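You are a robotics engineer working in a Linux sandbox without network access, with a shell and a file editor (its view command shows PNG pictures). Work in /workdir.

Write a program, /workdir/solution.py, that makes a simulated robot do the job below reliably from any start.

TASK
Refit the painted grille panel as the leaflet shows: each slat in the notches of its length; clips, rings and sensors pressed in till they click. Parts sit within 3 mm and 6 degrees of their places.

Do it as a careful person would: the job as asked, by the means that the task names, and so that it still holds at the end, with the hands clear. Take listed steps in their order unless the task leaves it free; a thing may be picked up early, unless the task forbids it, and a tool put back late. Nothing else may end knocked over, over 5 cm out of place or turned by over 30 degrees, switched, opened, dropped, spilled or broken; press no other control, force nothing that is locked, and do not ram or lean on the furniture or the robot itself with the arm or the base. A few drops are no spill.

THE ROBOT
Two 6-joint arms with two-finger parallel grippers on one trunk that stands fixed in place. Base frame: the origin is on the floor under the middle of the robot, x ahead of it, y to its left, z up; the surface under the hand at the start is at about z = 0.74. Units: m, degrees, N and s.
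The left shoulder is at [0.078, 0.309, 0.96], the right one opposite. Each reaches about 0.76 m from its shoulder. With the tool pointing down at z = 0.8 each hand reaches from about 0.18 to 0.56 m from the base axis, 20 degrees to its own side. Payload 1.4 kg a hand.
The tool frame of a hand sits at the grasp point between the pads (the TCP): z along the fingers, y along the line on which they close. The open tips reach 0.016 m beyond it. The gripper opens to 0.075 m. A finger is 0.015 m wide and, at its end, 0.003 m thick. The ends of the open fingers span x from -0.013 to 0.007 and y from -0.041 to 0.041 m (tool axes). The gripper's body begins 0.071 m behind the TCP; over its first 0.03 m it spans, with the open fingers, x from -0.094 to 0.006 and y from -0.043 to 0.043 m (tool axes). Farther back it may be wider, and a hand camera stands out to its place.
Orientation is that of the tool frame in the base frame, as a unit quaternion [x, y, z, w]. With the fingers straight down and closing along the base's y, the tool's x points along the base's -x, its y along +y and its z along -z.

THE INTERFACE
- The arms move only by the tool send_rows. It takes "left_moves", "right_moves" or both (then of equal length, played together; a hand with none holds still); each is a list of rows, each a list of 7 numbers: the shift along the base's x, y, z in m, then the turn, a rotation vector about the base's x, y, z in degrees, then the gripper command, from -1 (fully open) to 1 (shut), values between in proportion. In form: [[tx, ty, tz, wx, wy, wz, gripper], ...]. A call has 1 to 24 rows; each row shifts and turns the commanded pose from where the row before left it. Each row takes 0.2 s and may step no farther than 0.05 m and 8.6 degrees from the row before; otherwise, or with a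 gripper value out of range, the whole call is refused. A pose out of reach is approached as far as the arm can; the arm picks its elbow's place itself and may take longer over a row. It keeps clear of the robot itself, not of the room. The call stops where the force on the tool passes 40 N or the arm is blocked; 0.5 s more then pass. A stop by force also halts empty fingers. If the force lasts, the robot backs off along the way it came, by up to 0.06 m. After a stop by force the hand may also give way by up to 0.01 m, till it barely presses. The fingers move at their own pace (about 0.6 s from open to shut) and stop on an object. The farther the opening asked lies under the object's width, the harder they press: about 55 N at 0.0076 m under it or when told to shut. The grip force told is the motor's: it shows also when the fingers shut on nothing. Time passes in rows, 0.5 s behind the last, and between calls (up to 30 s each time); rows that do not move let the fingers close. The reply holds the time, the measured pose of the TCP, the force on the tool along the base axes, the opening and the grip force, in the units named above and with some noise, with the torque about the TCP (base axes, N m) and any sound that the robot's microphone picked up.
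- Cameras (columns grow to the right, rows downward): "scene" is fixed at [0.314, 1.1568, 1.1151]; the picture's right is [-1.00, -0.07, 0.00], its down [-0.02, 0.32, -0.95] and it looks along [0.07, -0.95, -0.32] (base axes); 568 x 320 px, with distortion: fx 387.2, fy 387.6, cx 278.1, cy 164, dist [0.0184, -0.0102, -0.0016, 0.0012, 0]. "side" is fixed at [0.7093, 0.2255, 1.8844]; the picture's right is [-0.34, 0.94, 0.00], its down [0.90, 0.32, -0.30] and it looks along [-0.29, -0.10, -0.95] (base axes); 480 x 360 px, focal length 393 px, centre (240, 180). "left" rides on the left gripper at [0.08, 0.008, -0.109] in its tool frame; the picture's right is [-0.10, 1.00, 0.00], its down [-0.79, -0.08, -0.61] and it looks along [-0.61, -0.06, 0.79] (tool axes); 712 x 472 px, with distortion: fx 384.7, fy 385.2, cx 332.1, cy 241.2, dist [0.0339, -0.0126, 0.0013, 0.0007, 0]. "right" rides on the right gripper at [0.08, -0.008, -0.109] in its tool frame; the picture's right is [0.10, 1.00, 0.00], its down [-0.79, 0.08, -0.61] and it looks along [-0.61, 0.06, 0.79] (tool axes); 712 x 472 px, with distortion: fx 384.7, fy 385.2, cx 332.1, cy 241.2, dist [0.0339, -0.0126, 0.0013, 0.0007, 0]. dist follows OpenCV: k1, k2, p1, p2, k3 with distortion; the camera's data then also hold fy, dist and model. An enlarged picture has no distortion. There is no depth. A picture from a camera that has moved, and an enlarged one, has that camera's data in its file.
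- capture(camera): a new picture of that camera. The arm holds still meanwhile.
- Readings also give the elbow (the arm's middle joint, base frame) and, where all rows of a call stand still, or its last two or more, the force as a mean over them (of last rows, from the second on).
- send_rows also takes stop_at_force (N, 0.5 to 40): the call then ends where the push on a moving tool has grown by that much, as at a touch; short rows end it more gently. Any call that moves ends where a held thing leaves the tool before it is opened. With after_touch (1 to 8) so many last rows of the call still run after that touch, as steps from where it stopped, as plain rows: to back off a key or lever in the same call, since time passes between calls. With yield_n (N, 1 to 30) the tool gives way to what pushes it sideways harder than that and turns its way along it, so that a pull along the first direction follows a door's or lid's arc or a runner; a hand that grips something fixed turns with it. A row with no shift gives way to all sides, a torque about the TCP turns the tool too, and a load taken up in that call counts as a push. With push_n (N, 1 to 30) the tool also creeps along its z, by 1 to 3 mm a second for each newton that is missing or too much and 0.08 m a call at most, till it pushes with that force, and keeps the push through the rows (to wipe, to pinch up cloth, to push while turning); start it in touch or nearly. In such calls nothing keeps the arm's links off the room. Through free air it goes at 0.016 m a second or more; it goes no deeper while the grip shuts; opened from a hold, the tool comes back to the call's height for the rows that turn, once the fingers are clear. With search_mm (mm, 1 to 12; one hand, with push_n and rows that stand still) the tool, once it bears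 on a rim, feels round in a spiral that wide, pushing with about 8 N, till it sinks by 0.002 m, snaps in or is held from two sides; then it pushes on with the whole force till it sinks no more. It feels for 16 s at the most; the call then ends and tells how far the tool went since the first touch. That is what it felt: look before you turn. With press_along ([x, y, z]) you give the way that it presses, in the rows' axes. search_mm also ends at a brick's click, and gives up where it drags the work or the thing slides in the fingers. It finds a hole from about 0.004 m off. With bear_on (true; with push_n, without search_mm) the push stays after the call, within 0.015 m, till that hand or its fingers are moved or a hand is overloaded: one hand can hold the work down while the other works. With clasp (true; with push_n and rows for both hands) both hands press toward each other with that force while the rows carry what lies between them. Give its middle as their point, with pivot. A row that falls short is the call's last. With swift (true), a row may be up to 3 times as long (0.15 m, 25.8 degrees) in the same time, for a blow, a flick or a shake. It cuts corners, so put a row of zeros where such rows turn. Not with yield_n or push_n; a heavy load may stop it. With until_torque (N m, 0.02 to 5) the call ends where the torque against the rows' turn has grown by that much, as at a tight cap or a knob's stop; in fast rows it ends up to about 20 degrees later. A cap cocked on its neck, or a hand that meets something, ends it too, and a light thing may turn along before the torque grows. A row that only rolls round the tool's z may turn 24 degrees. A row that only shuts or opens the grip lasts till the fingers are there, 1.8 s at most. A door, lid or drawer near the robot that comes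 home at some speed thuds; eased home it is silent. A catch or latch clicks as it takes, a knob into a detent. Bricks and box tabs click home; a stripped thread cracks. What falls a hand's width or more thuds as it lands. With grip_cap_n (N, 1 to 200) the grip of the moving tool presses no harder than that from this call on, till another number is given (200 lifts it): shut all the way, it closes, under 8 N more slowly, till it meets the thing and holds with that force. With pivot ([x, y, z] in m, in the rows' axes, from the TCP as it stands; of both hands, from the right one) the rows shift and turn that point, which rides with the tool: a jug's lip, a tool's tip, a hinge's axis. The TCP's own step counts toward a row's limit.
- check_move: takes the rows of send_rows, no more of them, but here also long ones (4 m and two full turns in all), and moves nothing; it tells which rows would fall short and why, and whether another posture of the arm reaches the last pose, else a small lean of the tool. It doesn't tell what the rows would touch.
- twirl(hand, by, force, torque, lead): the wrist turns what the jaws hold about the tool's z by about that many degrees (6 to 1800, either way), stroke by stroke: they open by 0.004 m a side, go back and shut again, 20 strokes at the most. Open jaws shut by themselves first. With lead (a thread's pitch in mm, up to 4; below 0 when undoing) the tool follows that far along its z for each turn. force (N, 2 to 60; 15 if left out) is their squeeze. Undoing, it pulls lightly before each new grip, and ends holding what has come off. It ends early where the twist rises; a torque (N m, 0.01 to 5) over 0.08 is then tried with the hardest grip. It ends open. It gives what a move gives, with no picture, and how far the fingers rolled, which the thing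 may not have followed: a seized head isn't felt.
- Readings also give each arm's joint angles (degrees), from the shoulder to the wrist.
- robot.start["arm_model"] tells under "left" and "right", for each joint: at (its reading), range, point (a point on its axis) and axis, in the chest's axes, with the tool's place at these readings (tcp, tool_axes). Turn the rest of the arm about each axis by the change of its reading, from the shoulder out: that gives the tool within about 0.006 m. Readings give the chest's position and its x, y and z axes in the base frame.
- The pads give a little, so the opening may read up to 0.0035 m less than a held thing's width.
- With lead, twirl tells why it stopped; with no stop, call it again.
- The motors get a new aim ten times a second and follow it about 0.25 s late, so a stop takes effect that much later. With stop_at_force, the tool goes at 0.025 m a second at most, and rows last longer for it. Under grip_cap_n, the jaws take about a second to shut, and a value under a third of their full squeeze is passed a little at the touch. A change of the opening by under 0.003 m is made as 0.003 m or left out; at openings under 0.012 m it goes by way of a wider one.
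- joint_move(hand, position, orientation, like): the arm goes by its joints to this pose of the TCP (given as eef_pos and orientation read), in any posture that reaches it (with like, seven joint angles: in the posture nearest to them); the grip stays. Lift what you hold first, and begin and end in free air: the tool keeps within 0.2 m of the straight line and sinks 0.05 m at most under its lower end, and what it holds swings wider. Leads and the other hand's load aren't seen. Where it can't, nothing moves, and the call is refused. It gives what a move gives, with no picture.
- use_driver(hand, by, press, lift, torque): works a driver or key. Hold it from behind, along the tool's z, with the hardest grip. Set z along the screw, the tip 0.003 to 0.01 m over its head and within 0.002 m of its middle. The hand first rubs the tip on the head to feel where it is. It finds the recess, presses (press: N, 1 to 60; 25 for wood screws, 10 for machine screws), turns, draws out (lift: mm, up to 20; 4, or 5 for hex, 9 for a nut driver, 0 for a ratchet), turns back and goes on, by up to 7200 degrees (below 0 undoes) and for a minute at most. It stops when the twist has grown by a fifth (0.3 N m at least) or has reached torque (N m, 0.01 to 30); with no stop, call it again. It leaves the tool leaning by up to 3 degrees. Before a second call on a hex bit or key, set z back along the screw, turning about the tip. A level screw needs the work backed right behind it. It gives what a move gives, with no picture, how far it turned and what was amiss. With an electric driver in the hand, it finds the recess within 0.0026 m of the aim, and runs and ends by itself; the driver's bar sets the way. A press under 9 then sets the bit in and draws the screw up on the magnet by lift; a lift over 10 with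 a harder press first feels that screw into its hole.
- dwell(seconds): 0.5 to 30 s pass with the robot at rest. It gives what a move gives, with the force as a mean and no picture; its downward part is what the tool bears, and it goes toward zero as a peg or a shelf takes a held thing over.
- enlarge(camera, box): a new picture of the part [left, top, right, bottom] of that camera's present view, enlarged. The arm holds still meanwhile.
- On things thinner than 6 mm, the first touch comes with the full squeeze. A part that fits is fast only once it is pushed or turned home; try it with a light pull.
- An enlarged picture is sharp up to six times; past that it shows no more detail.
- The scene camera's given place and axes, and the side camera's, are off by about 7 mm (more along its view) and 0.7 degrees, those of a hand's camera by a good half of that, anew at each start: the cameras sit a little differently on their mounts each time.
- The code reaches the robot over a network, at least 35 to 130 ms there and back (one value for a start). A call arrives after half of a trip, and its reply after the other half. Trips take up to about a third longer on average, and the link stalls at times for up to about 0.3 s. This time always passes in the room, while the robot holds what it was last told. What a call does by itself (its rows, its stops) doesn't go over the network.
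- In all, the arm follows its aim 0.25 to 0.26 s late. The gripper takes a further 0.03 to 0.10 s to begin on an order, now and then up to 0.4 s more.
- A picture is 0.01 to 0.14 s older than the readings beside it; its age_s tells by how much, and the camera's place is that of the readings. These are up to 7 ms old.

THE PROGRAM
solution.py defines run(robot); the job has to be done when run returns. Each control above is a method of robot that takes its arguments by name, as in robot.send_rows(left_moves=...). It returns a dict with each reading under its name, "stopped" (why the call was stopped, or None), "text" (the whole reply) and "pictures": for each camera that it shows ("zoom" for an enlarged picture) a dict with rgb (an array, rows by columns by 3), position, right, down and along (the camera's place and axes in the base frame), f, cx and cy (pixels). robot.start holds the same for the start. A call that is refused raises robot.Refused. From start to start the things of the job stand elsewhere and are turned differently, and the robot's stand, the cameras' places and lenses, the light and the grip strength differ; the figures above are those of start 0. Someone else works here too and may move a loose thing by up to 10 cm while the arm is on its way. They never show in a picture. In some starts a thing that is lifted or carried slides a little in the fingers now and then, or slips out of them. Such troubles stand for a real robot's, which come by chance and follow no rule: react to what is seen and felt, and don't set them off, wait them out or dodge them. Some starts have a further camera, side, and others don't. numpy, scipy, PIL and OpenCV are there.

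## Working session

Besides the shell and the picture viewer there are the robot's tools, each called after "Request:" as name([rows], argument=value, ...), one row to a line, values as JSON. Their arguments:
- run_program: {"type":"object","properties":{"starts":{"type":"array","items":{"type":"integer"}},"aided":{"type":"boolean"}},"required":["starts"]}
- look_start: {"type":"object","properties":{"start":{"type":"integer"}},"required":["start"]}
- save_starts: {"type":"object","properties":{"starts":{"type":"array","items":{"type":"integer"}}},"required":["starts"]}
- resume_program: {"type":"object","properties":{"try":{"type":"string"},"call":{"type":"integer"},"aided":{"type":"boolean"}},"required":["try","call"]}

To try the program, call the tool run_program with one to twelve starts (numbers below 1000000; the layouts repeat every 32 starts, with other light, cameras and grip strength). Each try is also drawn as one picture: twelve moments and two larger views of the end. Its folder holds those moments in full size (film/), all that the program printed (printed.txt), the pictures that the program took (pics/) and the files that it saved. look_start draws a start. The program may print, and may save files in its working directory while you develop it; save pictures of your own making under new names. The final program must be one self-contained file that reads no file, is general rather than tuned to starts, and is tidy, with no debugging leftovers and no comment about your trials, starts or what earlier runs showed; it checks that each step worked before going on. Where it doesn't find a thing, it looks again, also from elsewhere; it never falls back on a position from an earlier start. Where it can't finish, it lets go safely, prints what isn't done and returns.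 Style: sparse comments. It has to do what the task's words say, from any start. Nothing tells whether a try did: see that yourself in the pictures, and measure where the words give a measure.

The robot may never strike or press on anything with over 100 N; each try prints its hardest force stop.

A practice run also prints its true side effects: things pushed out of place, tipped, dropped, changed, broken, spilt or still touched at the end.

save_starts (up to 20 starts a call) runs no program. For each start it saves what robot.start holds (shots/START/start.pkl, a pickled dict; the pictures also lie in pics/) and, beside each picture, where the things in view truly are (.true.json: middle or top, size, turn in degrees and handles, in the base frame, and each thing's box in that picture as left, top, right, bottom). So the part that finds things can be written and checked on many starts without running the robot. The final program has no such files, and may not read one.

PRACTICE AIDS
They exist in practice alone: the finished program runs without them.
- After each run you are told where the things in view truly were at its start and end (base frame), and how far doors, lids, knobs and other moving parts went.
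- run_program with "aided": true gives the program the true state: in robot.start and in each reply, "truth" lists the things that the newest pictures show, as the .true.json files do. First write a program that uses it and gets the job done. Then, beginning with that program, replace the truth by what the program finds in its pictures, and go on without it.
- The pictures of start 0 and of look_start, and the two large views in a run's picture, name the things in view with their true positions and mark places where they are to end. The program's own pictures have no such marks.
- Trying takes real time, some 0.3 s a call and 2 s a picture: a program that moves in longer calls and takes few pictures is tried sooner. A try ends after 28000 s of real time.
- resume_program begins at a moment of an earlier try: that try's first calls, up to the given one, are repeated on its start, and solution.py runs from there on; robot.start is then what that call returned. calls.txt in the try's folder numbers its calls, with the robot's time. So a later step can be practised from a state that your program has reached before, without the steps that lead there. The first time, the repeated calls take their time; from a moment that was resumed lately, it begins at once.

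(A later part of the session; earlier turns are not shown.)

```bash
cd /workdir; cat src/i_hands.py src/j_job.py
```

```text
# ---------------------------------------------------------------- taking and putting parts

AIMS = grid(span(7 * MM, 0.5 * MM), span(7 * MM, 0.5 * MM))

# Stages in mm and degrees: rows, the first end's height, the slant, the shift along, and how far it is rocked aside and swung.
LAYING_A_SLAT = np.array([(0, 12, 4.5, 4.5, 0, 0), (1, 11.6, 4.5, 4.5, 1.6, 0), (23, 3, 4.5, 4.5, 2.6, 0), (6, 0, 4.5, -7.5, 0, 0),
                          (3, -1, 3.6, -7.5, 0, 0.8), (45, -2, -1.2, -7.5, 0, 1.3), (15, -3, -0.5, 0, 0, 0.9), (3, -3.5, 0, 0, 0, 0)])
LAYING_A_TRIM = np.array([(0, 8, 9, -3, 0, 0), (6, 4, 9, -3, 1.2, 0), (18, 1.5, 9, 4, 2.2, 0), (6, 0.5, 4.5, 1, 0, 1.4),
                          (36, 0, -1.5, -1, 0, 2.4), (6, -3, 0, 0, 0, 0)])


def way_out(tool, height):
    """The tool's pose once it has risen, along its pads, till the fingertips are at this height."""
    up = unit(UP - tool[:3, 1] * tool[2, 1])
    return shift(*up * (height - apply(tool, TIP_CORNERS)[:, 2].min())) @ tool


def enters(tips):
    """How likely a part whose tip comes down at each of tips is to enter a seat that lies at each of AIMS."""
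    return 1 / (1 + (np.linalg.norm(tips[..., None, :] - AIMS, axis=-1) / (1.4 * MM)) ** 6)


class Hands(Bench):
    def others(self, part):
        return self.fixtures() + self.placed(part)

    def refute(self, part):
        self.refuted.append(part)
        raise Gone(part, "isn't where it was")

    def identify(self, part, kinds):
        """Tells a slat's length from a view that shows both of its ends."""
        views = []
        for _ in range(3):
            views.append(self.view_of(part.middle + grid((-0.15, 0.15), (-0.02, 0.02), [0]) @ spin(heading(part.T[:3, 0]))[:3, :3].T, 0.27, unlike=views))
            best, *rest = sorted((fit_resting(views[-1], kind, part.T, self.others(part), 10 * MM) for kind in kinds), key=lambda seen: -seen.score)
            note("identify", [(s.kind.name, round(s.score, 2), round(s.sight, 2)) for s in [best] + rest])
            keep("ident%d" % _REC.n, (pack(views[-1]), best.kind.name, best.T))
            if best.score < 0.4:
                self.refute(part)
            part.kind, part.T = best.kind, raised(best.T, part.T[2, 3] - best.T[2, 3])
            if best.sight > 0.97 and all(best.score > 1.12 * other.score for other in rest):
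                return
        raise Gone(part, "can't be told from the others")

    def spot(self, arm, part):
        """Measures a resting part from close by. Its apparent size mends the hand's height."""
        view = self.look(arm)
        rise = 1.5 if part.kind.round else 0.3 if view.located or part.kind in SLATS else 2
        seen = fit_resting(view, part.kind, part.T, self.others(part), 12 * MM, rise * MM, any_way=False)
        if seen.score < 0.6:
            seen = fit_resting(view, part.kind, part.T, self.others(part), 12 * MM, rise * MM)
        note("spot", part.kind.name, round(seen.score, 2), getattr(seen, "dev", ""), "moved", ((seen.middle - part.middle) / MM).round(1), view.located)
        keep("spot%d" % _REC.n, (pack(view), part.kind.name, seen.T, part.T))
        if seen.edges < (0.4 if part.astray else 0.5) or seen.score < 0.25:
            arm.failures.append(arm.tool)
            self.refute(part)
        higher = seen.middle[2] - part.middle[2]
        part.T, part.score = raised(seen.T, -higher), max(seen.score, part.score)
        arm.error[2] -= higher

    def approach(self, arm, part, prices):
        """Brings the open hand over a part. prices: what each grip will cost afterwards. Returns the pose to grip at."""
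        G, own = grips(part.kind)
        limit = np.inf
        for look in range(4):
            cost, poses, openings = takings(arm, part.kind, part.T, G, self.relief())
            cost = cost + own + prices
            if not cost.min() < limit:
                break
            limit = min(limit, cost.min() + 5)
            k = (cost + look * np.linalg.norm(gap(arm.tool, poses)[:, 3:], axis=1) / (5 * DEG)).argmin()
            hover = way_out(poses[k], max(part.corners[:, 2].max() + 14 * MM, TALLEST + 3 * MM))
            miss = gap(arm.tool, hover)
            note("take", arm.side, part.kind.name, "cost", round(cost[k], 1), "tilt", attitude(poses[k]), "miss", (miss / UNITS).round(1))
            if look and norm(miss[:3]) < 14 * MM and norm(miss[3:]) < 12 * DEG:
                if openings[k] != arm.opening:
                    arm.grip(openings[k])
                arm.settle(hover, 1.2 * MM, tries=2)
                return poses[k]
            self.travel(arm, hover, openings[k])
            self.spot(arm, part)
        arm.failures.append(arm.tool)
        raise Trouble(f"a {part.kind.name} can't be reached as planned")

    def take(self, arm, part, prices):
        goal = self.approach(arm, part, prices)
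        hover, opening = arm.tool, arm.opening
        blocked = arm.move(goal, pace=10 * MM) or gap(goal, arm.tool)[2] > 6 * MM
        if not blocked:
            arm.settle(goal, 1.0 * MM, tries=2)
            note("at part", (gap(arm.tool, goal) / UNITS).round(1))
            arm.grip(0)
            note("gripped", round(arm.width / MM, 1))
            if part.kind is TRIM and arm.width > TRIM.width + 2 * MM:
                # The pads have caught its plate, so the hand is lower than reckoned.
                arm.grip(opening)
                arm.error[2] -= 3.5 * MM
                arm.settle(goal, 1.0 * MM, tries=2)
                arm.grip(0)
                note("gripped again", round(arm.width / MM, 1))
        if blocked or not -4.5 * MM < arm.width - part.kind.width < 0.4 * MM:
            arm.grip(opening)
            arm.withdraw(hover)
            arm.failures.append(goal)
            raise Gone(part, "wasn't gripped")
        hold = squared(part.kind, inv(arm.tool) @ part.T)
        arm.load, arm.hold, arm.origin = part, hold @ spin(np.pi * (hold[0, 0] > 0)), arm.tool
        arm.move(raised(arm.tool, 25 * MM), pace=10 * MM)
        self.check_hold(arm, first=True)

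    def check_hold(self, arm, first=False):
        """Measures how the part lies in the hand. Returns whether the panel showed where the hand is."""
        view, part = self.look(arm), arm.load
        tool = view.T @ inv(arm.mount)
        pads, start = apply(tool, PADS), tool @ arm.hold
        if part.kind.round:
            sigma = np.array([1.5 * MM, 0.5 * MM, 1.2 * MM, 0.7 * DEG, 2 * DEG, 0.7 * DEG])
        else:
            sigma = np.array([1.0 * MM, 0.4 * MM, 0.3 * MM, 0.4 * DEG, 0.2 * DEG, 0.5 * DEG])
        fit = refine([view], part.shape, start, scatter(tool, sigma * (1 if first else 0.5)), pads, self.others(part))
        if fit.score < 0.6:
            swivel = 8 if part.kind.round else 1 if part.kind in SLATS else 4
            slid = pin_down([view], part.shape, start, scatter(tool, (4 * MM, 0.6 * MM, 3 * MM, DEG, swivel * DEG, DEG)), pads, self.others(part), 0.9)
            note("SLID?", round(fit.score, 2), fit.count, round(slid.score, 2), slid.count)
            if slid.score > max(fit.score + 0.2, 0.55) and slid.count > 0.6 * fit.count:
                fit = slid
        note("hold", round(fit.score, 2), fit.count, (gap(shift(*PADS), inv(tool) @ fit.T @ inv(arm.hold) @ shift(*PADS)) / UNITS).round(1), "width", round(arm.width / MM, 1), view.located)
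        keep("hold%d" % _REC.n, (pack(view), part.kind.name, fit.T, start))
        if fit.score < 0.33:
            arm.failures.append(arm.origin)
            raise Trouble(f"a {part.kind.name} lies askew in the fingers")
        part.T, arm.hold = fit.T, inv(tool) @ fit.T
        tell(self, part)  # dev
        return view.located

    def present(self, arm, place, posed, dip=0):
        """Brings the held part to posed(its pose at place), and returns that pose at place, dipped by so many degrees at most."""
        part, target = arm.load, None
        relief = self.relief(part)
        for look in range(4):
            if target is None or np.isinf(berth(arm, raised(target, 3.5 * MM)[None] @ inv(arm.hold), part.kind.width + 4 * MM, relief)[0]):
                cost, poses = puttings(arm, part.kind, raised(place, 2.5 * MM), inv(arm.hold)[None], relief, span(dip, 3))
                note("put", round(cost[0], 1), attitude(poses[0]))
                if np.isinf(cost[0]):
                    arm.failures.append(arm.origin)
                    raise Trouble(f"a {part.kind.name} can't be put in place with this hold")
                target = poses[0] @ arm.hold
                target[:3, 3] = place[:3, 3]
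            goal = posed(target) @ inv(arm.hold)
            miss = gap(arm.tool, goal)
            note("present", "miss", (miss / UNITS).round(1))
            if look and norm(miss[:3]) < 6 * MM and norm(miss[3:]) < 3 * DEG:
                break
            if norm(miss[:3]) < 20 * MM and norm(miss[3:]) < 15 * DEG:
                arm.move(goal)
            else:
                self.travel(arm, goal)
            if not self.check_hold(arm) and any(place is seat for seat in part.kind.seats):
                arm.move(raised(goal, 35 * MM))
                self.look(arm)
                arm.move(posed(target) @ inv(arm.hold))
        return target

    def lay_in(self, arm, seat):
        """A long part goes in slanted, with the end under the camera first. That end is drawn against its stop,
        and the other one is swung while it sinks, till it drops."""
        part, kind = arm.load, arm.load.kind
        inset, stages = (6, LAYING_A_SLAT) if kind in SLATS else (12.25, LAYING_A_TRIM)
        end = shift(kind.ends[1, 0] + inset * MM)
        times = np.cumsum(stages[:, 0])
        rows = np.arange(times[-1] + 1)
        stances = np.array([np.interp(rows, times, column) for column in stages[:, 1:].T]).T
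        stances[:, 3:] *= np.sin(rows * np.pi / 3)[:, None]

        def posed(target, height=stances[0, 0] + 4, pitch=kind.slant, along=stances[0, 2], aside=0.0, swing=0.0):
            return target @ end @ shift(along * MM, aside * MM, height * MM) @ spin(swing * DEG) @ turn(1, -pitch * DEG) @ inv(end)

        for attempt in range(4):
            target = self.present(arm, seat, posed)
            poses = [posed(target, *stance) @ inv(arm.hold) for stance in stances]
            arm.move(raised(poses[0], 2 * MM))
            arm.settle(poses[0], 0.7 * MM, tries=3)
            stopped = arm.trace(poses)
            height = gap(target @ inv(arm.hold), arm.tool)[2]
            note("HEIGHT", kind.name, round(height / MM, 1), (gap(target, arm.load.T) / UNITS).round(1), arm.force)
            tell(self, arm.load)  # dev
            if not stopped:
                arm.trace([poses[-1], raised(arm.tool, -1 * MM)])
                view = self.look(arm)
                part.T = seat
                if height < 3 * MM and (self.sits(part, [view]) or attempt > 1):
                    return
            arm.withdraw(raised(arm.tool, kind.entry + 8 * MM - height))
        arm.failures.append(arm.tool)
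        raise Trouble(f"a {kind.name} won't go in")

    def sink(self, arm, goal, heights):
        """Lowers the hand towards goal by stages, circling a little, for as long as it follows. Returns its height over goal."""
        s = np.linspace(0, 1, 9)
        circling = 0.9 * MM * np.sin(np.pi * s) * [np.cos(3 * np.pi * s), np.sin(3 * np.pi * s)]
        for high, low in zip(heights, heights[1:]):
            stopped = arm.trace(shift(*circling, high + s * (low - high)) @ goal)
            height = gap(goal, arm.tool)[2]
            note("    sink", round(low / MM, 1), (gap(goal, arm.tool) / UNITS).round(1), arm.force)
            if stopped or height > low + 2.6 * MM:
                break
        if not stopped and height > low + 1.5 * MM:
            arm.trace([raised(goal, low), raised(goal, height - 1 * MM)])
        return height

    def feel_in(self, arm, seat):
        """A round part is dipped where it is likeliest to go in, given where earlier dips met the rim.
        The doubt is greatest along the camera's ray, and a tilted hand creeps ahead as it sinks."""
        kind = arm.load.kind
        untried = np.ones(len(AIMS))
        heights = np.r_[kind.entry + 2 * MM, np.linspace(kind.entry - 5 * MM, 0.5 * MM, 1 + int(np.ceil((kind.entry - 5.5 * MM) / (5 * MM))))]
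        for dip in range(20):
            if dip % 4 == 0:
                target = self.present(arm, seat, lambda target: raised(target, kind.entry + 7 * MM), dip=9)
                ray = unit(seat[:3, 3] - apply(arm.tool, arm.mount[:3, 3]))[:2]
                spread = np.linalg.cholesky((1.5 * MM) ** 2 * np.eye(2) + (3 * MM) ** 2 * np.outer(ray, ray))
                likely = (1 + (np.linalg.solve(spread, (AIMS + 1.2 * MM * arm.tool[:2, 2]).T) ** 2).sum(0)) ** -2
            aim = AIMS[(enters(AIMS) @ (likely * untried)).argmax()]
            goal = shift(*aim) @ target @ inv(arm.hold)
            arm.move(raised(goal, kind.entry + 3.5 * MM))
            arm.settle(raised(goal, heights[0]), 0.7 * MM, tries=3)
            untried *= 1 - 0.85 * enters(arm.load.T[:2, 3] - seat[:2, 3])
            note("  dip", dip, (aim / MM).round(1), (gap(goal, arm.tool) / UNITS).round(1))
            height = self.sink(arm, goal, heights)
            note("HEIGHT", kind.name, round(height / MM, 1))
            tell(self, arm.load)  # dev
            if height < (kind.entry - 5 * MM if kind.clicks else 4 * MM):
                return
            arm.move(raised(arm.tool, kind.entry + 3.5 * MM - height))
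        arm.failures.append(arm.tool)
        raise Trouble(f"a {kind.name} won't go in")

    def push(self, part, force):
        """Presses with the fingertips on a part that stands in its seat. Returns whether it clicked."""
        relief = self.relief(part)
        options = [(*pushings(arm, part, relief), arm) for arm in self.arms]
        cost, goal, opening, arm = min(options, key=lambda option: option[0] + (option[3].side in self.parked))
        note("push", arm.side, round(cost, 1), attitude(goal))
        if np.isinf(cost):
            raise Trouble(f"a {part.kind.name} can't be pressed")
        hover = raised(goal, 22 * MM)
        self.travel(arm, hover, opening)
        if not self.sits(part, [self.look(arm)]):
            self.confirm(part)
            self.travel(arm, hover, opening)
            self.look(arm)
        arm.move(raised(goal, 10 * MM))
        arm.settle(raised(goal, 8 * MM), 0.8 * MM, tries=2)
        arm.clicked = False
        arm.press(force)
        note("  pushed", (gap(goal, arm.tool) / UNITS).round(1), arm.clicked, arm.force)
        tell(self, part)  # dev
        arm.withdraw(hover)
        return arm.clicked

    def let_go(self, arm):
        part, arm.load = arm.load, None
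        arm.grip(part.kind.width + 7 * MM)
        arm.withdraw(way_out(arm.tool, part.corners[:, 2].max() + 14 * MM))

    def put_back(self, arm):
        """Lays the held part down where it was taken."""
        part = arm.load
        self.travel(arm, raised(arm.origin, 30 * MM))
        sunk = max(TABLE - apply(arm.origin @ arm.hold, part.shape.hull)[:, 2].min(), 0)
        arm.move(raised(arm.origin, sunk + 4 * MM), pace=8 * MM)
        arm.move(raised(arm.origin, sunk), pace=2 * MM)
        self.let_go(arm)
        raise Gone(part, "was put back")

    def lay_down(self, arm, place):
        part = arm.load
        target = self.present(arm, place, lambda target: raised(target, 20 * MM), dip=30 * part.kind.round)
        target = raised(target, TABLE - apply(target, part.shape.hull)[:, 2].min())
        arm.move(raised(target, 3 * MM) @ inv(arm.hold), pace=8 * MM)
        arm.move(raised(target, -1 * MM) @ inv(arm.hold), pace=2 * MM)
        note("  laid down", (gap(target, part.T) / UNITS).round(1), arm.force)
        self.let_go(arm)
        part.T, part.astray = place, False

    def sits(self, part, views):
        """Whether the views show the part in its seat, rather than on the rim or elsewhere."""
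        kind, others = part.kind, self.others(part)
        sigma = (MM, MM, 2 * MM, 2 * DEG, 2 * DEG, DEG) if kind.round else (0.6 * MM, 0.6 * MM, MM, 0.5 * DEG, 0.3 * DEG, 0.3 * DEG)
        seated = refine(views, part.shape, part.T, scatter(part.T, sigma), None, others)
        sigma = (2 * MM, 2 * MM, 5 * MM, 5 * DEG, 5 * DEG, DEG) if kind.round else (2 * MM, 2 * MM, 4 * MM, 0.5 * DEG, 2 * DEG, 0.8 * DEG)
        free = pin_down(views, part.shape, part.T, scatter(part.T, sigma), part.middle, others)
        best = free if free.score > seated.score + 0.06 else seated
        like = np.mean([likeness(view, part.shape, best.T, others)[0] for view in views])
        note("SITS", kind.name, [(round(f.score, 2), f.count, round(kind.apart(f.T, part.T) / MM, 1)) for f in (seated, free)], round(like, 2), [v.located for v in views])
        keep("seat%d" % _REC.n, (pack(views[-1]), kind.name, best.T, part.T, [pack(v) for v in views[:-1]], [(p.kind.name, p.T) for p in self.parts if p is not part]))
        tell(self, part)  # dev
        return best.score * like > 0.4 and kind.apart(best.T, part.T) < kind.entry / 2

    def confirm(self, part):
        """Looks at a part in its seat from two sides, and from a third if these leave a doubt."""
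        views = []
        for _ in range(3):
            views.append(self.view_of(apply(part.T, 1.1 * part.shape.hull), 0.25, unlike=views, axis=part.T[:3, 0] * (not part.kind.round)))
            if len(views) > 1 and self.sits(part, views[-2:]):
                return
        raise Gone(part, "isn't in its seat")


# ---------------------------------------------------------------- the job

class Job(Hands):
    def open_seats(self, kind):
        taken = [part.seat for part in self.parts if part.kind is kind]
        return [k for k in range(len(kind.seats)) if k not in taken]

    def choose(self, parts):
        """The part to fit next: its cost, the part, the number of its seat, the arm and the price of each grip."""
        kind, relief = parts[0].kind, self.relief()
        G, own = grips(kind)
        seats = self.open_seats(kind)
        around = self.relief(parts[0]) if parts[0].astray else relief
        puts = np.array([[puttings(arm, kind, kind.seats[k], G, around)[0] for k in seats] for arm in self.arms])
        takes = np.array([[takings(arm, kind, part.T, G, relief)[0] + own for part in parts] for arm in self.arms])
        costs = (takes[:, :, None] + puts[:, None]).min(3)
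        pairs = list(zip(*linear_sum_assignment(np.minimum(costs.min(0), DETOUR + 1))))
        i, j = min(pairs, key=lambda pair: min(costs[:, pair[0], pair[1]].min(), DETOUR + 1 + takes[:, pair[0]].min()) - 5 * parts[pair[0]].score)
        k = costs[:, i, j].argmin()
        note("costs", costs.min(0).round(1).tolist(), i, j, k)
        return costs[k, i, j], parts[i], seats[j], self.arms[k], puts[k, j]

    def free_places(self, part, rest):
        """Poses on the table, among the parts' first places, with room for the part and the fingers."""
        kind, relief = part.kind, self.relief(part)
        points = grid(span(0.4, 0.02), span(0.6, 0.02))
        points = points[(points @ self.table[:, :2].T + self.table[:, 2]).max(1) < 0]
        room = cv2.distanceTransform((relief.maps[0] == 0).astype(np.uint8), cv2.DIST_L2, 3)
        room = room[tuple(((points - relief.LOW) / MM).astype(int).T)] * MM
        points = thinned(points[room > min(0.07, 0.8 * room.max())], 14)
        yaws = [0.0] if len(yaws_of(kind, rest)) == 1 else np.arange(0, 360 if kind.round else 180, 30) * DEG
        places = np.array([shift(x, y, TABLE) @ spin(yaw) @ kind.rests[rest] for x, y in points for yaw in yaws])
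        outline = np.c_[kind.shape.points, np.zeros(len(kind.shape.points))]
        return places[relief.depth(places, outline, 3) < 2 * MM]

    def staging(self, part, seat):
        """Where to lay a part down so that it can go on to its seat: the cost, the arm, the place and the price of each grip."""
        kind, relief = part.kind, self.relief(part)
        G, own = grips(kind)
        overturned = kind.round and part.T[2, 2] < -0.5
        places = self.free_places(part, -2 if overturned else 0)
        if not len(places):
            return np.inf, None, None, None
        puts = [np.minimum(puttings(arm, kind, kind.seats[seat], G, relief)[0], 30 if overturned else np.inf) for arm in self.arms]
        onward = np.min([(takings(arm, kind, places, G, relief, loose=False)[0] + own + put).min(1) for arm, put in zip(self.arms, puts)], 0)
        best = np.argsort(onward)[:40]
        options = []
        for arm in self.arms:
            costs = takings(arm, kind, part.T, G, self.relief())[0] + own
            prices = np.full((len(best), len(G)), np.inf)
            able = np.isfinite(costs)
            if able.any():
                prices[:, able] = puttings(arm, kind, places[best], G[able], relief, span(24 * overturned, 12))[0]
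            totals = (prices + costs).min(1) + 1.5 * onward[best]
            k = totals.argmin()
            options.append((totals[k], arm, places[best[k]], prices[k]))
            note("staging", arm.side, len(places), round(totals[k], 1), round(onward[best[k]], 1), (places[best[k]][:2, 3] / MM).round())
        return min(options, key=lambda option: option[0])

    def secure(self, part, seat, clicked=False):
        """Makes sure that a part which was put in its seat is home."""
        part.T, part.astray = part.kind.seats[seat], True
        if not part.kind.clicks:
            self.confirm(part)
        elif not any(self.push(part, force) or clicked for force in (27, 30, 30)):
            self.confirm(part)
            print(f"A {part.kind.name} looks home, but no click was heard.")
        part.seat = seat
        for arm in self.arms:
            arm.failures.clear()

    def fit_one(self, family):
        """Takes a part to its seat or, where no one grip will do, to a better place on the table."""
        parts = sorted(self.loose(family), key=lambda part: (not part.astray, -part.score))
        first = parts[0]
        if first.astray or family is SLATS:
            parts = [first]
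        if family is SLATS and not (first.astray and self.open_seats(first.kind)):
            self.identify(first, [kind for kind in SLATS if self.open_seats(kind)])
        for seat in self.open_seats(first.kind):
            if first.kind.apart(first.T, first.kind.seats[seat]) < first.kind.entry / 2:
                return self.secure(first, seat)
        cost, part, seat, arm, prices = self.choose(parts)
        if cost > DETOUR:
            detour, other, place, tolls = self.staging(part, seat)
            if detour < cost:
                self.take(other, part, tolls)
                return self.lay_down(other, place)
        if np.isinf(cost):
            raise Gone(part, "lies where it can't be taken")
        self.take(arm, part, prices)
        arm.clicked = False
        (self.feel_in if part.kind.round else self.lay_in)(arm, part.kind.seats[seat])
        self.let_go(arm)
        self.secure(part, seat, arm.clicked)

    def search(self, family, lost, unlike):
        """Looks from three sides round where a part was last, and returns the views."""
        around, views = lost.middle, []
        for _ in range(3):
            views.append(self.view_of(np.r_[around[:2], TABLE] + grid((-0.1, 0.1), (-0.1, 0.1), [0]), 0.33, unlike=unlike + views))
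        keep("search%d" % _REC.n, dict(views=[pack(v) for v in views], lost=(lost.kind.name, lost.T), truth=_REC.last.get("truth"), state=state_of(self)))
        evidence = Evidence(views, around[:2] - 0.18, around[:2] + 0.18, TABLE, self.fixtures())
        seats = [lost.kind.seats[k] for k in self.open_seats(lost.kind)]
        found = find_parts(views, evidence, [family], self.fixtures(), family)
        found += find_astray(views, lost.kind, around, seats, self.others(lost), self.relief())
        note("found", [(p.kind.name[:9], p.astray, round(float(p.score), 2), p.dev, (p.middle / MM).round().tolist(), round(angle_between(p.T[:3, 2], UP) / DEG)) for p in found])
        self.take_stock(found)
        return views

    def find_again(self, family, lost):
        """Looks round where a part was last, then over the whole table, then round there from elsewhere."""
        views = []
        for widely in (False, True, False):
            if widely:
                self.scan([], family)
            else:
                views += self.search(family, lost, views)
            if sum(part.score > 0.5 for part in self.loose(family)) == self.lacking(family):
                break

    def fit_family(self, family):
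        lost = None
        for _ in range(3 * self.lacking(family) + 12):
            try:
                for arm in self.arms:
                    if arm.load is not None:
                        self.put_back(arm)
                if lost is not None or not self.loose(family):
                    self.find_again(family, lost or Part(next(kind for kind in family if self.open_seats(kind)), np.eye(4)))
                    lost = None
                if not self.loose(family):
                    break
                self.fit_one(family)
            except Trouble as trouble:
                print(f"Trying again: {trouble}.")
                note("TROUBLE", trouble)
                if isinstance(trouble, Gone):
                    lost = trouble.part
                    tell(self, lost)  # dev
                    self.parts.remove(lost)
            save_state(self)  # dev
            if not self.lacking(family):
                return
        raise Trouble(f"a {family[0].name if len(family) == 1 else 'slat'} can't be found or fitted")

    def leave(self):
        """Lays down whatever is held, and takes both hands clear."""
        for arm in sorted(self.arms, key=lambda arm: arm.side in self.parked):
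            with contextlib.suppress(Trouble):
                if arm.load is not None:
                    self.put_back(arm)
            with contextlib.suppress(Trouble):
                self.park(arm)


def run(robot):
    job = Job(robot)
    try:
        job.survey()
        for family in FAMILIES:
            job.fit_family(family)
    except Trouble as trouble:
        print(f"Stopped: {trouble}.")
    finally:
        job.leave()
    undone = [f"{len(job.open_seats(kind))} x {kind.name}" for kind in KINDS if job.open_seats(kind)]
    print("Not fitted: " + ", ".join(undone) + "." if undone else "All parts are fitted.")
```

```bash
cd /workdir; cat src/e_arm.py src/f_plan.py
```

```text
# ---------------------------------------------------------------- kinematics and its calibration

class Chain:
    """An arm's kinematics, for many poses at once. Angles: azimuth, shoulder, elbow, wrist pitch, wrist swing, roll."""

    def __init__(self, model, chest):
        joints = [k for k, (low, high) in enumerate(model["range"]) if high > low]
        points = apply(chest, np.array(model["point"])[joints])
        axes = unit(np.array(model["axis"])[joints] @ chest[:3, :3].T)
        tool = chest @ frame(model["tool_axes"], model["tcp"])
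        wrist = points[5] + axes[5] * ((points[4] - points[5]) @ axes[5])
        self.base = np.r_[points[0, :2], points[1, 2]]
        self.offset = norm(points[1] - self.base)
        self.links = np.array([norm(points[2] - points[1]), norm(points[3] - points[2]), norm(wrist - points[3])])
        self.wrist = apply(inv(tool), wrist)
        at = self.angles(tool)[0]
        turned = self.pose(at + 0.01 * np.eye(6))
        signs = np.sign([gap(tool, T)[3:] @ axis for T, axis in zip(turned, axes)])
        spans = (np.array(model["range"])[joints] - np.array(model["at"])[joints, None]) * DEG
        self.limits = np.sort(at[:, None] + signs[:, None] * spans, 1)

    def joints(self, q):
        """Where the elbow, the wrist's pitch joint and the wrist's middle are."""
        pitch = np.cumsum(q[..., 1:4], -1)
        out, up = self.offset + np.cumsum(self.links * np.sin(pitch), -1), np.cumsum(self.links * np.cos(pitch), -1)
        return self.base + np.stack([out * np.cos(q[..., :1]), out * np.sin(q[..., :1]), up], -1)

    def pose(self, q):
        T = turn(2, q[..., 0]) @ turn(1, q[..., 1:4].sum(-1)) @ turn(0, q[..., 4]) @ turn(2, q[..., 5])
        T[..., :3, 3] = self.joints(q)[..., 2, :] - T[..., :3, :3] @ self.wrist
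        return T

    def angles(self, T):
        """The angles for poses, or for the nearest ones in reach, and by how much those fall short."""
        wrist = T[..., :3, 3] + T[..., :3, :3] @ self.wrist - self.base
        azimuth = np.arctan2(wrist[..., 1], wrist[..., 0])
        M = turn(2, -azimuth) @ T
        pitch = np.arctan2(M[..., 0, 2], M[..., 2, 2]) % (2 * np.pi)
        upper, fore, last = self.links
        out = np.hypot(wrist[..., 0], wrist[..., 1]) - self.offset - last * np.sin(pitch)
        up = wrist[..., 2] - last * np.cos(pitch)
        longest = np.sqrt(upper ** 2 + fore ** 2 + 2 * upper * fore * np.cos(4 * DEG))
        length = np.minimum(np.hypot(out, up), longest)
        elbow = np.arccos(np.clip((length ** 2 - upper ** 2 - fore ** 2) / (2 * upper * fore), -1, 1))
        shoulder = np.arctan2(out, up) - np.arctan2(fore * np.sin(elbow), upper + fore * np.cos(elbow))
        swing, roll = -np.arcsin(np.clip(M[..., 1, 2], -1, 1)), np.arctan2(M[..., 1, 0], M[..., 1, 1])
        return np.stack([azimuth, shoulder, elbow, pitch - shoulder - elbow, swing, roll], -1), np.hypot(out, up) - length

    def slack(self, q):
        """How far the joint that is nearest to its limit is from it; a straight elbow counts as a limit."""
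        return np.minimum(np.minimum(q - self.limits[:, 0], self.limits[:, 1] - q).min(-1), q[..., 2] - 10 * DEG)


UNMODELLED = np.diag([(0.7 * MM) ** 2] * 3 + [(0.13 * DEG) ** 2] * 3)


def weight_moments(q):
    lean = np.sin(np.cumsum(q[..., 1:4], -1)) * (0.76, 0.47, 0.15)
    return np.cumsum(lean[..., ::-1], -1)[..., ::-1]


class Calibration:
    """Where the panel stands, and each arm's joint offsets, sag and camera mount, fitted to all views of the panel."""

    def __init__(self, chains):
        self.chains = chains
        self.slots = {side: slice(6 + 15 * k, 21 + 15 * k) for k, side in enumerate(chains)}
        self.mounts = {}
        self.views = []
        self.prior = np.r_[0.5, 0.15, 0.77, 0, 0, 0, np.zeros(30)]
        arm = np.r_[[2 * DEG] * 6, [0.8 * DEG] * 3, [0.7 * MM] * 3, [0.25 * DEG] * 3]
        self.sigma = np.r_[0.3, 0.3, 3 * MM, 0.1 * DEG, 0.1 * DEG, 20 * DEG, arm, arm]
        self.values = self.prior.copy()
        self.spread = np.diag(self.sigma)

    def panel(self, values=None):
        return nudge(np.eye(4), (self.values if values is None else values)[:6])

    def mount(self, side, values=None):
        """The camera's pose in the tool frame. It is only turned about the fingertips, which so stay where they are seen."""
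        own = (self.values if values is None else values)[self.slots[side]]
        return moved(self.mounts[side], np.r_[0, 0, 0, own[12:]], 15 * MM * UP)

    def offsets(self, side, q, values=None):
        own = (self.values if values is None else values)[self.slots[side]]
        result = np.zeros(q.shape) + own[:6]
        result[..., 1:4] += own[6:9] * weight_moments(q)
        return result

    def tool(self, side, q, values=None):
        """The true pose in the world for angles as they are read."""
        own = (self.values if values is None else values)[self.slots[side]]
        return inv(self.panel(values)) @ self.chains[side].pose(q + self.offsets(side, q, values)) @ shift(*own[9:12])

    def angles(self, side, T):
        q, short = self.chains[side].angles(self.panel() @ T @ shift(*-self.values[self.slots[side]][9:12]))
        return q - self.offsets(side, q - self.offsets(side, q)), short

    def misses(self, values):
        result = np.zeros((len(self.views), 6))
        for side in self.mounts:
            own = [k for k, view in enumerate(self.views) if view[0] == side]
            if own:
                q, seen, weights = (np.array([self.views[k][column] for k in own]) for column in (1, 2, 3))
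                model = self.tool(side, q, values) @ self.mount(side, values)
                result[own] = (weights @ gap(model, seen)[..., None])[..., 0]
        return result

    def add(self, side, q, camera, cov):
        self.views.append((side, q, camera, np.linalg.inv(np.linalg.cholesky(cov + UNMODELLED))))
        for attempt in range(3):
            misses = self.misses(self.values)
            trust = 1 / np.sqrt(1 + (misses ** 2).sum(1, keepdims=True) / (40 if attempt else 4000))
            J = np.array([((self.misses(self.values + step) - misses) * trust).ravel() * 1e3 for step in np.diag(self.sigma) / 1e3]).T
            pull = J.T @ (misses * trust).ravel() + (self.values - self.prior) / self.sigma
            cov = np.linalg.inv(J.T @ J + np.eye(len(pull)))
            self.values = self.values - self.sigma * (cov @ pull)
        self.spread = self.sigma[:, None] * np.linalg.cholesky(cov)

    def doubt(self, side, q, play=0.0):
        """The covariance of the camera's pose as it is reckoned for these angles, if each has so much play."""
        poses = [self.tool(side, q, values) @ self.mount(side, values) for values in self.values + self.spread.T / 100]
        poses += list(self.tool(side, q + play / 100 * np.eye(6)) @ self.mount(side))
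        J = gap(self.tool(side, q) @ self.mount(side), np.array(poses)) * 100
        return J.T @ J + UNMODELLED


# ---------------------------------------------------------------- an arm

OPEN = 75 * MM


class Trouble(Exception):
    """A step didn't go as planned."""


class Gone(Trouble):
    """A part is no longer where it was."""

    def __init__(self, part, why):
        super().__init__(f"a {part.kind.name} {why}")
        self.part = part


class Arm:
    """Moves in the world's frame. Rows always start from the pose as read, so each move also mends the last one's error."""

    def __init__(self, robot, side, calibration):
        self.robot, self.side, self.calibration = robot, side, calibration
        self.chain = calibration.chains[side]
        self.take(robot.start)
        self.opening = self.width
        self.lens = robot.start["pictures"][side]
        self.nominal_mount = inv(self.read) @ camera_pose(self.lens)
        calibration.mounts[side] = self.nominal_mount
        self.error = np.zeros(6)
        self.clicked = False
        self.load, self.hold, self.origin = None, None, None
        self.failures = []

    def take(self, reply):
        self.read = pose(Rotation.from_quat(reply[self.side + "_orientation"]).as_matrix(), reply[self.side + "_eef_pos"])
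        self.q = self.chain.angles(self.read)[0]
        self.width = reply[self.side + "_gripper_width"]
        self.force = np.array(reply[self.side + "_contact_force"])  # dev

    @property
    def mount(self):
        return self.calibration.mount(self.side)

    @property
    def tool(self):
        return nudge(self.calibration.tool(self.side, self.q), self.error)

    def send(self, steps, **options):
        """Plays steps (shift, turn) as rows. Returns why they were stopped, or None."""
        grip = float(np.clip(1 - 2 * self.opening / OPEN, -1, 1))
        rows = [[*map(float, step[:3]), *map(float, step[3:] / DEG), grip] for step in np.asarray(steps, float)]
        for batch in batches(rows, 24):
            try:
                reply = self.robot.send_rows(**{self.side + "_moves": batch}, **options)
            except self.robot.Refused as refusal:
                raise Trouble(f"a move was refused: {refusal}")
            self.take(reply)
            self.clicked |= any(sound in str(reply.get("heard")) for sound in ("snap", "click"))
            if "heard" in reply:  # dev
                note("heard", reply["heard"])
            if self.load is not None:
                self.load.T = self.tool @ self.hold
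                if self.width < 3 * MM or "left the tool" in str(reply["stopped"]):
                    part, self.load = self.load, None
                    raise Gone(part, "slipped out of the fingers")
            if reply["stopped"] or "out of reach" in reply["text"]:
                note("stopped", reply["stopped"])
                return reply["stopped"] or "out of reach"
        return None

    def readings(self, poses):
        return self.chain.pose(self.calibration.angles(self.side, np.array([nudge(T, -self.error) for T in poses]))[0])

    def steps(self, legs, pace=35 * MM):
        """Steps along legs of poses, with a halt between one leg and the next. A load is carried gently."""
        steps, here = [], self.read
        pace, swing = (pace, 7 * DEG) if self.load is None else (min(pace, 18 * MM), 4.5 * DEG)
        for leg in legs:
            aims = np.concatenate([[here], self.readings(leg)])
            moves = gap(aims[:-1], aims[1:])
            times = np.r_[0, np.cumsum(np.maximum(np.linalg.norm(moves[:, :3], axis=1) / pace, np.linalg.norm(moves[:, 3:], axis=1) / swing) + 1e-6)]
            marks = np.interp(np.linspace(0, times[-1], int(np.ceil(times[-1])) + 1), times, np.arange(len(aims)))
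            index = np.minimum(marks.astype(int), len(moves) - 1)
            aims = np.array([nudge(aims[k], (mark - k) * moves[k]) for k, mark in zip(index, marks)])
            steps += [np.zeros(6)] * bool(steps) + list(gap(aims[:-1], aims[1:]))
            here = aims[-1]
        return steps

    def move(self, *poses, pace=35 * MM, **options):
        return self.send(self.steps([[T] for T in poses], pace), **options)

    def trace(self, poses):
        """A row for each pose after the first, which stands for the present command. For moves in contact."""
        aims = self.readings(poses)
        return self.send(gap(aims[:-1], aims[1:]))

    def press(self, force):
        self.send(np.zeros((4, 6)), push_n=force, press_along=[0, 0, -1])

    def settle(self, T, within=0.5 * MM, lever=0.06, tries=4):
        """Moves to T and mends what the joints' friction leaves over. An angle counts as its arc at lever."""
        for _ in range(tries):
            miss = gap(self.tool, T)
            if norm(miss[:3]) < within and norm(miss[3:]) * lever < within:
                break
            if self.move(T):
                raise Trouble("the hand was stopped on its way")

    def withdraw(self, T):
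        """Moves out of contact to T. After a push the command lies deep under the hand, so this may take several moves."""
        for _ in range(4):
            if self.move(T, pace=10 * MM) == "out of reach" or norm(gap(self.tool, T)[:3]) < 4 * MM:
                break

    def grip(self, opening):
        self.opening = min(opening, OPEN)
        self.send([np.zeros(6)])

    def picture(self, box=None):
        if box is None:
            return self.robot.capture(camera=self.side)["pictures"][self.side]
        return self.robot.enlarge(camera=self.side, box=[float(edge) for edge in box])["pictures"]["zoom"]

    def view(self, picture):
        view = View(picture, self.tool @ self.mount, [(hand_shape(self.width), inv(self.mount))])
        view.source = self.side, self.q
        return view

    def look(self):
        picture = self.picture()
        self.read = camera_pose(picture) @ inv(self.nominal_mount)
        self.q = self.chain.angles(self.read)[0]
        return self.view(picture)


# ---------------------------------------------------------------- keeping clear of things

class Relief:
    """How high everything stands over the table, in whole mm on a 1 mm grid, widened by each of MARGINS."""

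    LOW, CELLS, MARGINS = np.array([-0.75, -0.9]), (1400, 1800), (0, 2, 5, 12)

    def __init__(self, placed, under=None):
        heights = np.zeros(self.CELLS, np.uint8) if under is None else under.maps[0].copy()
        for shape, T in placed:
            for corners, planes in zip(shape.corners, Scene([(shape, T)]).planes):
                cells = (apply(T, corners)[:, :2] - self.LOW) / MM
                low, high = np.clip([cells.min(0), cells.max(0) + 1], 0, self.CELLS).astype(int)
                x, y = (self.LOW[k] + (np.arange(low[k], high[k]) + 0.5) * MM for k in (0, 1))
                top, bottom = np.full((len(x), len(y)), 9.0), np.full((len(x), len(y)), -9.0)
                for a, b, c, d in np.unique(planes, axis=0):
                    level = -(a * x[:, None] + b * y + d) / (c if abs(c) > 1e-6 else 1e-6)
                    top, bottom = (np.minimum(top, level), bottom) if c > -1e-6 else (top, np.maximum(bottom, level))
                patch = heights[low[0]:high[0], low[1]:high[1]]
                patch[:] = np.maximum(patch, np.clip((top - TABLE) / MM + 0.5, 0, 255) * (top > bottom))
        self.maps = np.array([cv2.dilate(heights, cv2.getStructuringElement(cv2.MORPH_ELLIPSE, (2 * m + 1,) * 2)) for m in self.MARGINS])

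    def height(self, points, level=0):
        cell = np.clip((points[..., :2] - self.LOW) / MM, 0, np.array(self.CELLS) - 1).astype(np.int32)
        return self.maps[level, cell[..., 0], cell[..., 1]] * MM + TABLE

    def depth(self, poses, points, level, floor=TABLE):
        """How far points riding on each pose lie under the relief; those marked for it keep 5 mm more away."""
        wide = points[:, 3].astype(int)
        levels, result = np.maximum(level, 2 * wide), []
        for batch in batches(poses, 500):
            placed = apply(batch.astype(np.float32), points[:, :3])
            result.append((np.maximum(self.height(placed, levels), floor) + 5 * MM * wide - placed[..., 2]).max(1))
        return np.concatenate(result + [[]])


def tool_turn(yaw, tilt=0.0, lean=0.0):
    """yaw: where the camera faces. tilt: the fingers point ahead, the camera dips. lean: they point aside."""
    return spin(yaw) @ turn(1, -tilt) @ turn(0, lean) @ turn(1, np.pi)


def strain(arm, poses):
    """What poses cost for being near the arm's limits; infinite beyond them."""
    q, short = arm.calibration.angles(arm.side, poses)
    slack = arm.chain.slack(q)
    return np.where((short > 0) | (slack < 3 * DEG), np.inf, 2 * np.maximum(1 - slack / (18 * DEG), 0) ** 2)


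def misgivings(arm, poses):
    """What poses cost for being like those at which the arm has failed."""
    near = [(np.linalg.norm(poses[:, :3, 3] - T[:3, 3], axis=1) < 50 * MM) & ((poses[:, :3, :3] * T[:3, :3]).sum((1, 2)) > 1 + 2 * np.cos(20 * DEG))
            for T in arm.failures]
    return 3.0 * sum(near)


def route(arm, goal, points, relief, above=14 * MM):
    """Legs of poses that take the hand and its load to goal over everything in between, or None."""
    start = arm.tool
    ends = arm.calibration.angles(arm.side, np.array([start, goal]))[0]
    middle = ends.mean(0)
    tucked = np.r_[middle[0], 10 * DEG, 95 * DEG, 75 * DEG, 0, middle[5]]
    low, high = (arm.chain.limits + (5 * DEG, -5 * DEG)).T
    low[2] = 12 * DEG
    s = np.linspace(0, 1, 41)
    found = []
    for pull in (0, 0.4, 0.8):
        q = ends[0] + s[:, None] * (ends[1] - ends[0]) + pull * np.sin(np.pi * s)[:, None] * (tucked - middle)
        poses = arm.calibration.tool(arm.side, q)
        poses[:, 2, 3] = np.interp(s, (0, 1), (start[2, 3], goal[2, 3]))
        lowest = poses[:, 2, 3].copy()
        for _ in range(3):
            poses[:, 2, 3] = arch(poses[:, 2, 3] + np.maximum(relief.depth(poses, points, 3, TALLEST) + above, 0))
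            q = arm.calibration.angles(arm.side, poses)[0]
            poses = arm.calibration.tool(arm.side, np.clip(q, low, high))
        if relief.depth(poses, points, 2).max() < -above / 2:
            found.append(((poses[:, 2, 3] - lowest).max() + 0.1 * pull + 0.5 * np.maximum(low - q, q - high).max().clip(0), poses))
    if not found:
        return None
    poses = min(found, key=lambda item: item[0])[1]
    rises, sinks = norm(gap(start, poses[0])[:3]) > 3 * MM, norm(gap(goal, poses[-1])[:3]) > 3 * MM
    return [poses[:1]] * rises + [poses[1:] if sinks else [*poses[1:-1], goal]] + [[goal]] * sinks


def arch(heights):
    """The lowest curve over these heights that has no dip."""
    return np.minimum(np.maximum.accumulate(heights), np.maximum.accumulate(heights[::-1])[::-1])


def viewpoints(arm, targets, distance, points, relief):
    """Tool poses whose camera shows the targets just ahead of the fingertips, and what each costs."""
    target = targets.mean(0)
    radial = heading(target - apply(inv(arm.calibration.panel()), arm.chain.base))
    yaw, tilt, farther = grid(radial + span(110 * DEG, 22 * DEG), np.arange(-30, 41, 10) * DEG, (0.75, 1)).T
    poses = tool_turn(yaw, tilt)
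    rays = poses[:, :3, :3] @ arm.mount[:3, :3] @ unit((0, -0.27, 1))
    poses[:, :3, 3] = target - rays * (distance * farther)[:, None] - poses[:, :3, :3] @ arm.mount[:3, 3]
    cost = strain(arm, poses) + 2 * misgivings(arm, poses) + 12 * (1 + rays[:, 2]) + 4 * (1 - farther)
    cost += 0.3 * np.abs(arm.calibration.angles(arm.side, poses)[0] - arm.q).max(1)
    cost += 20 * (sharpness(arm.view(arm.lens), poses @ arm.mount, targets) == 0).mean(1)
    cost[relief.depth(poses, points, 3) > -12 * MM] = np.inf
    return poses, cost
```

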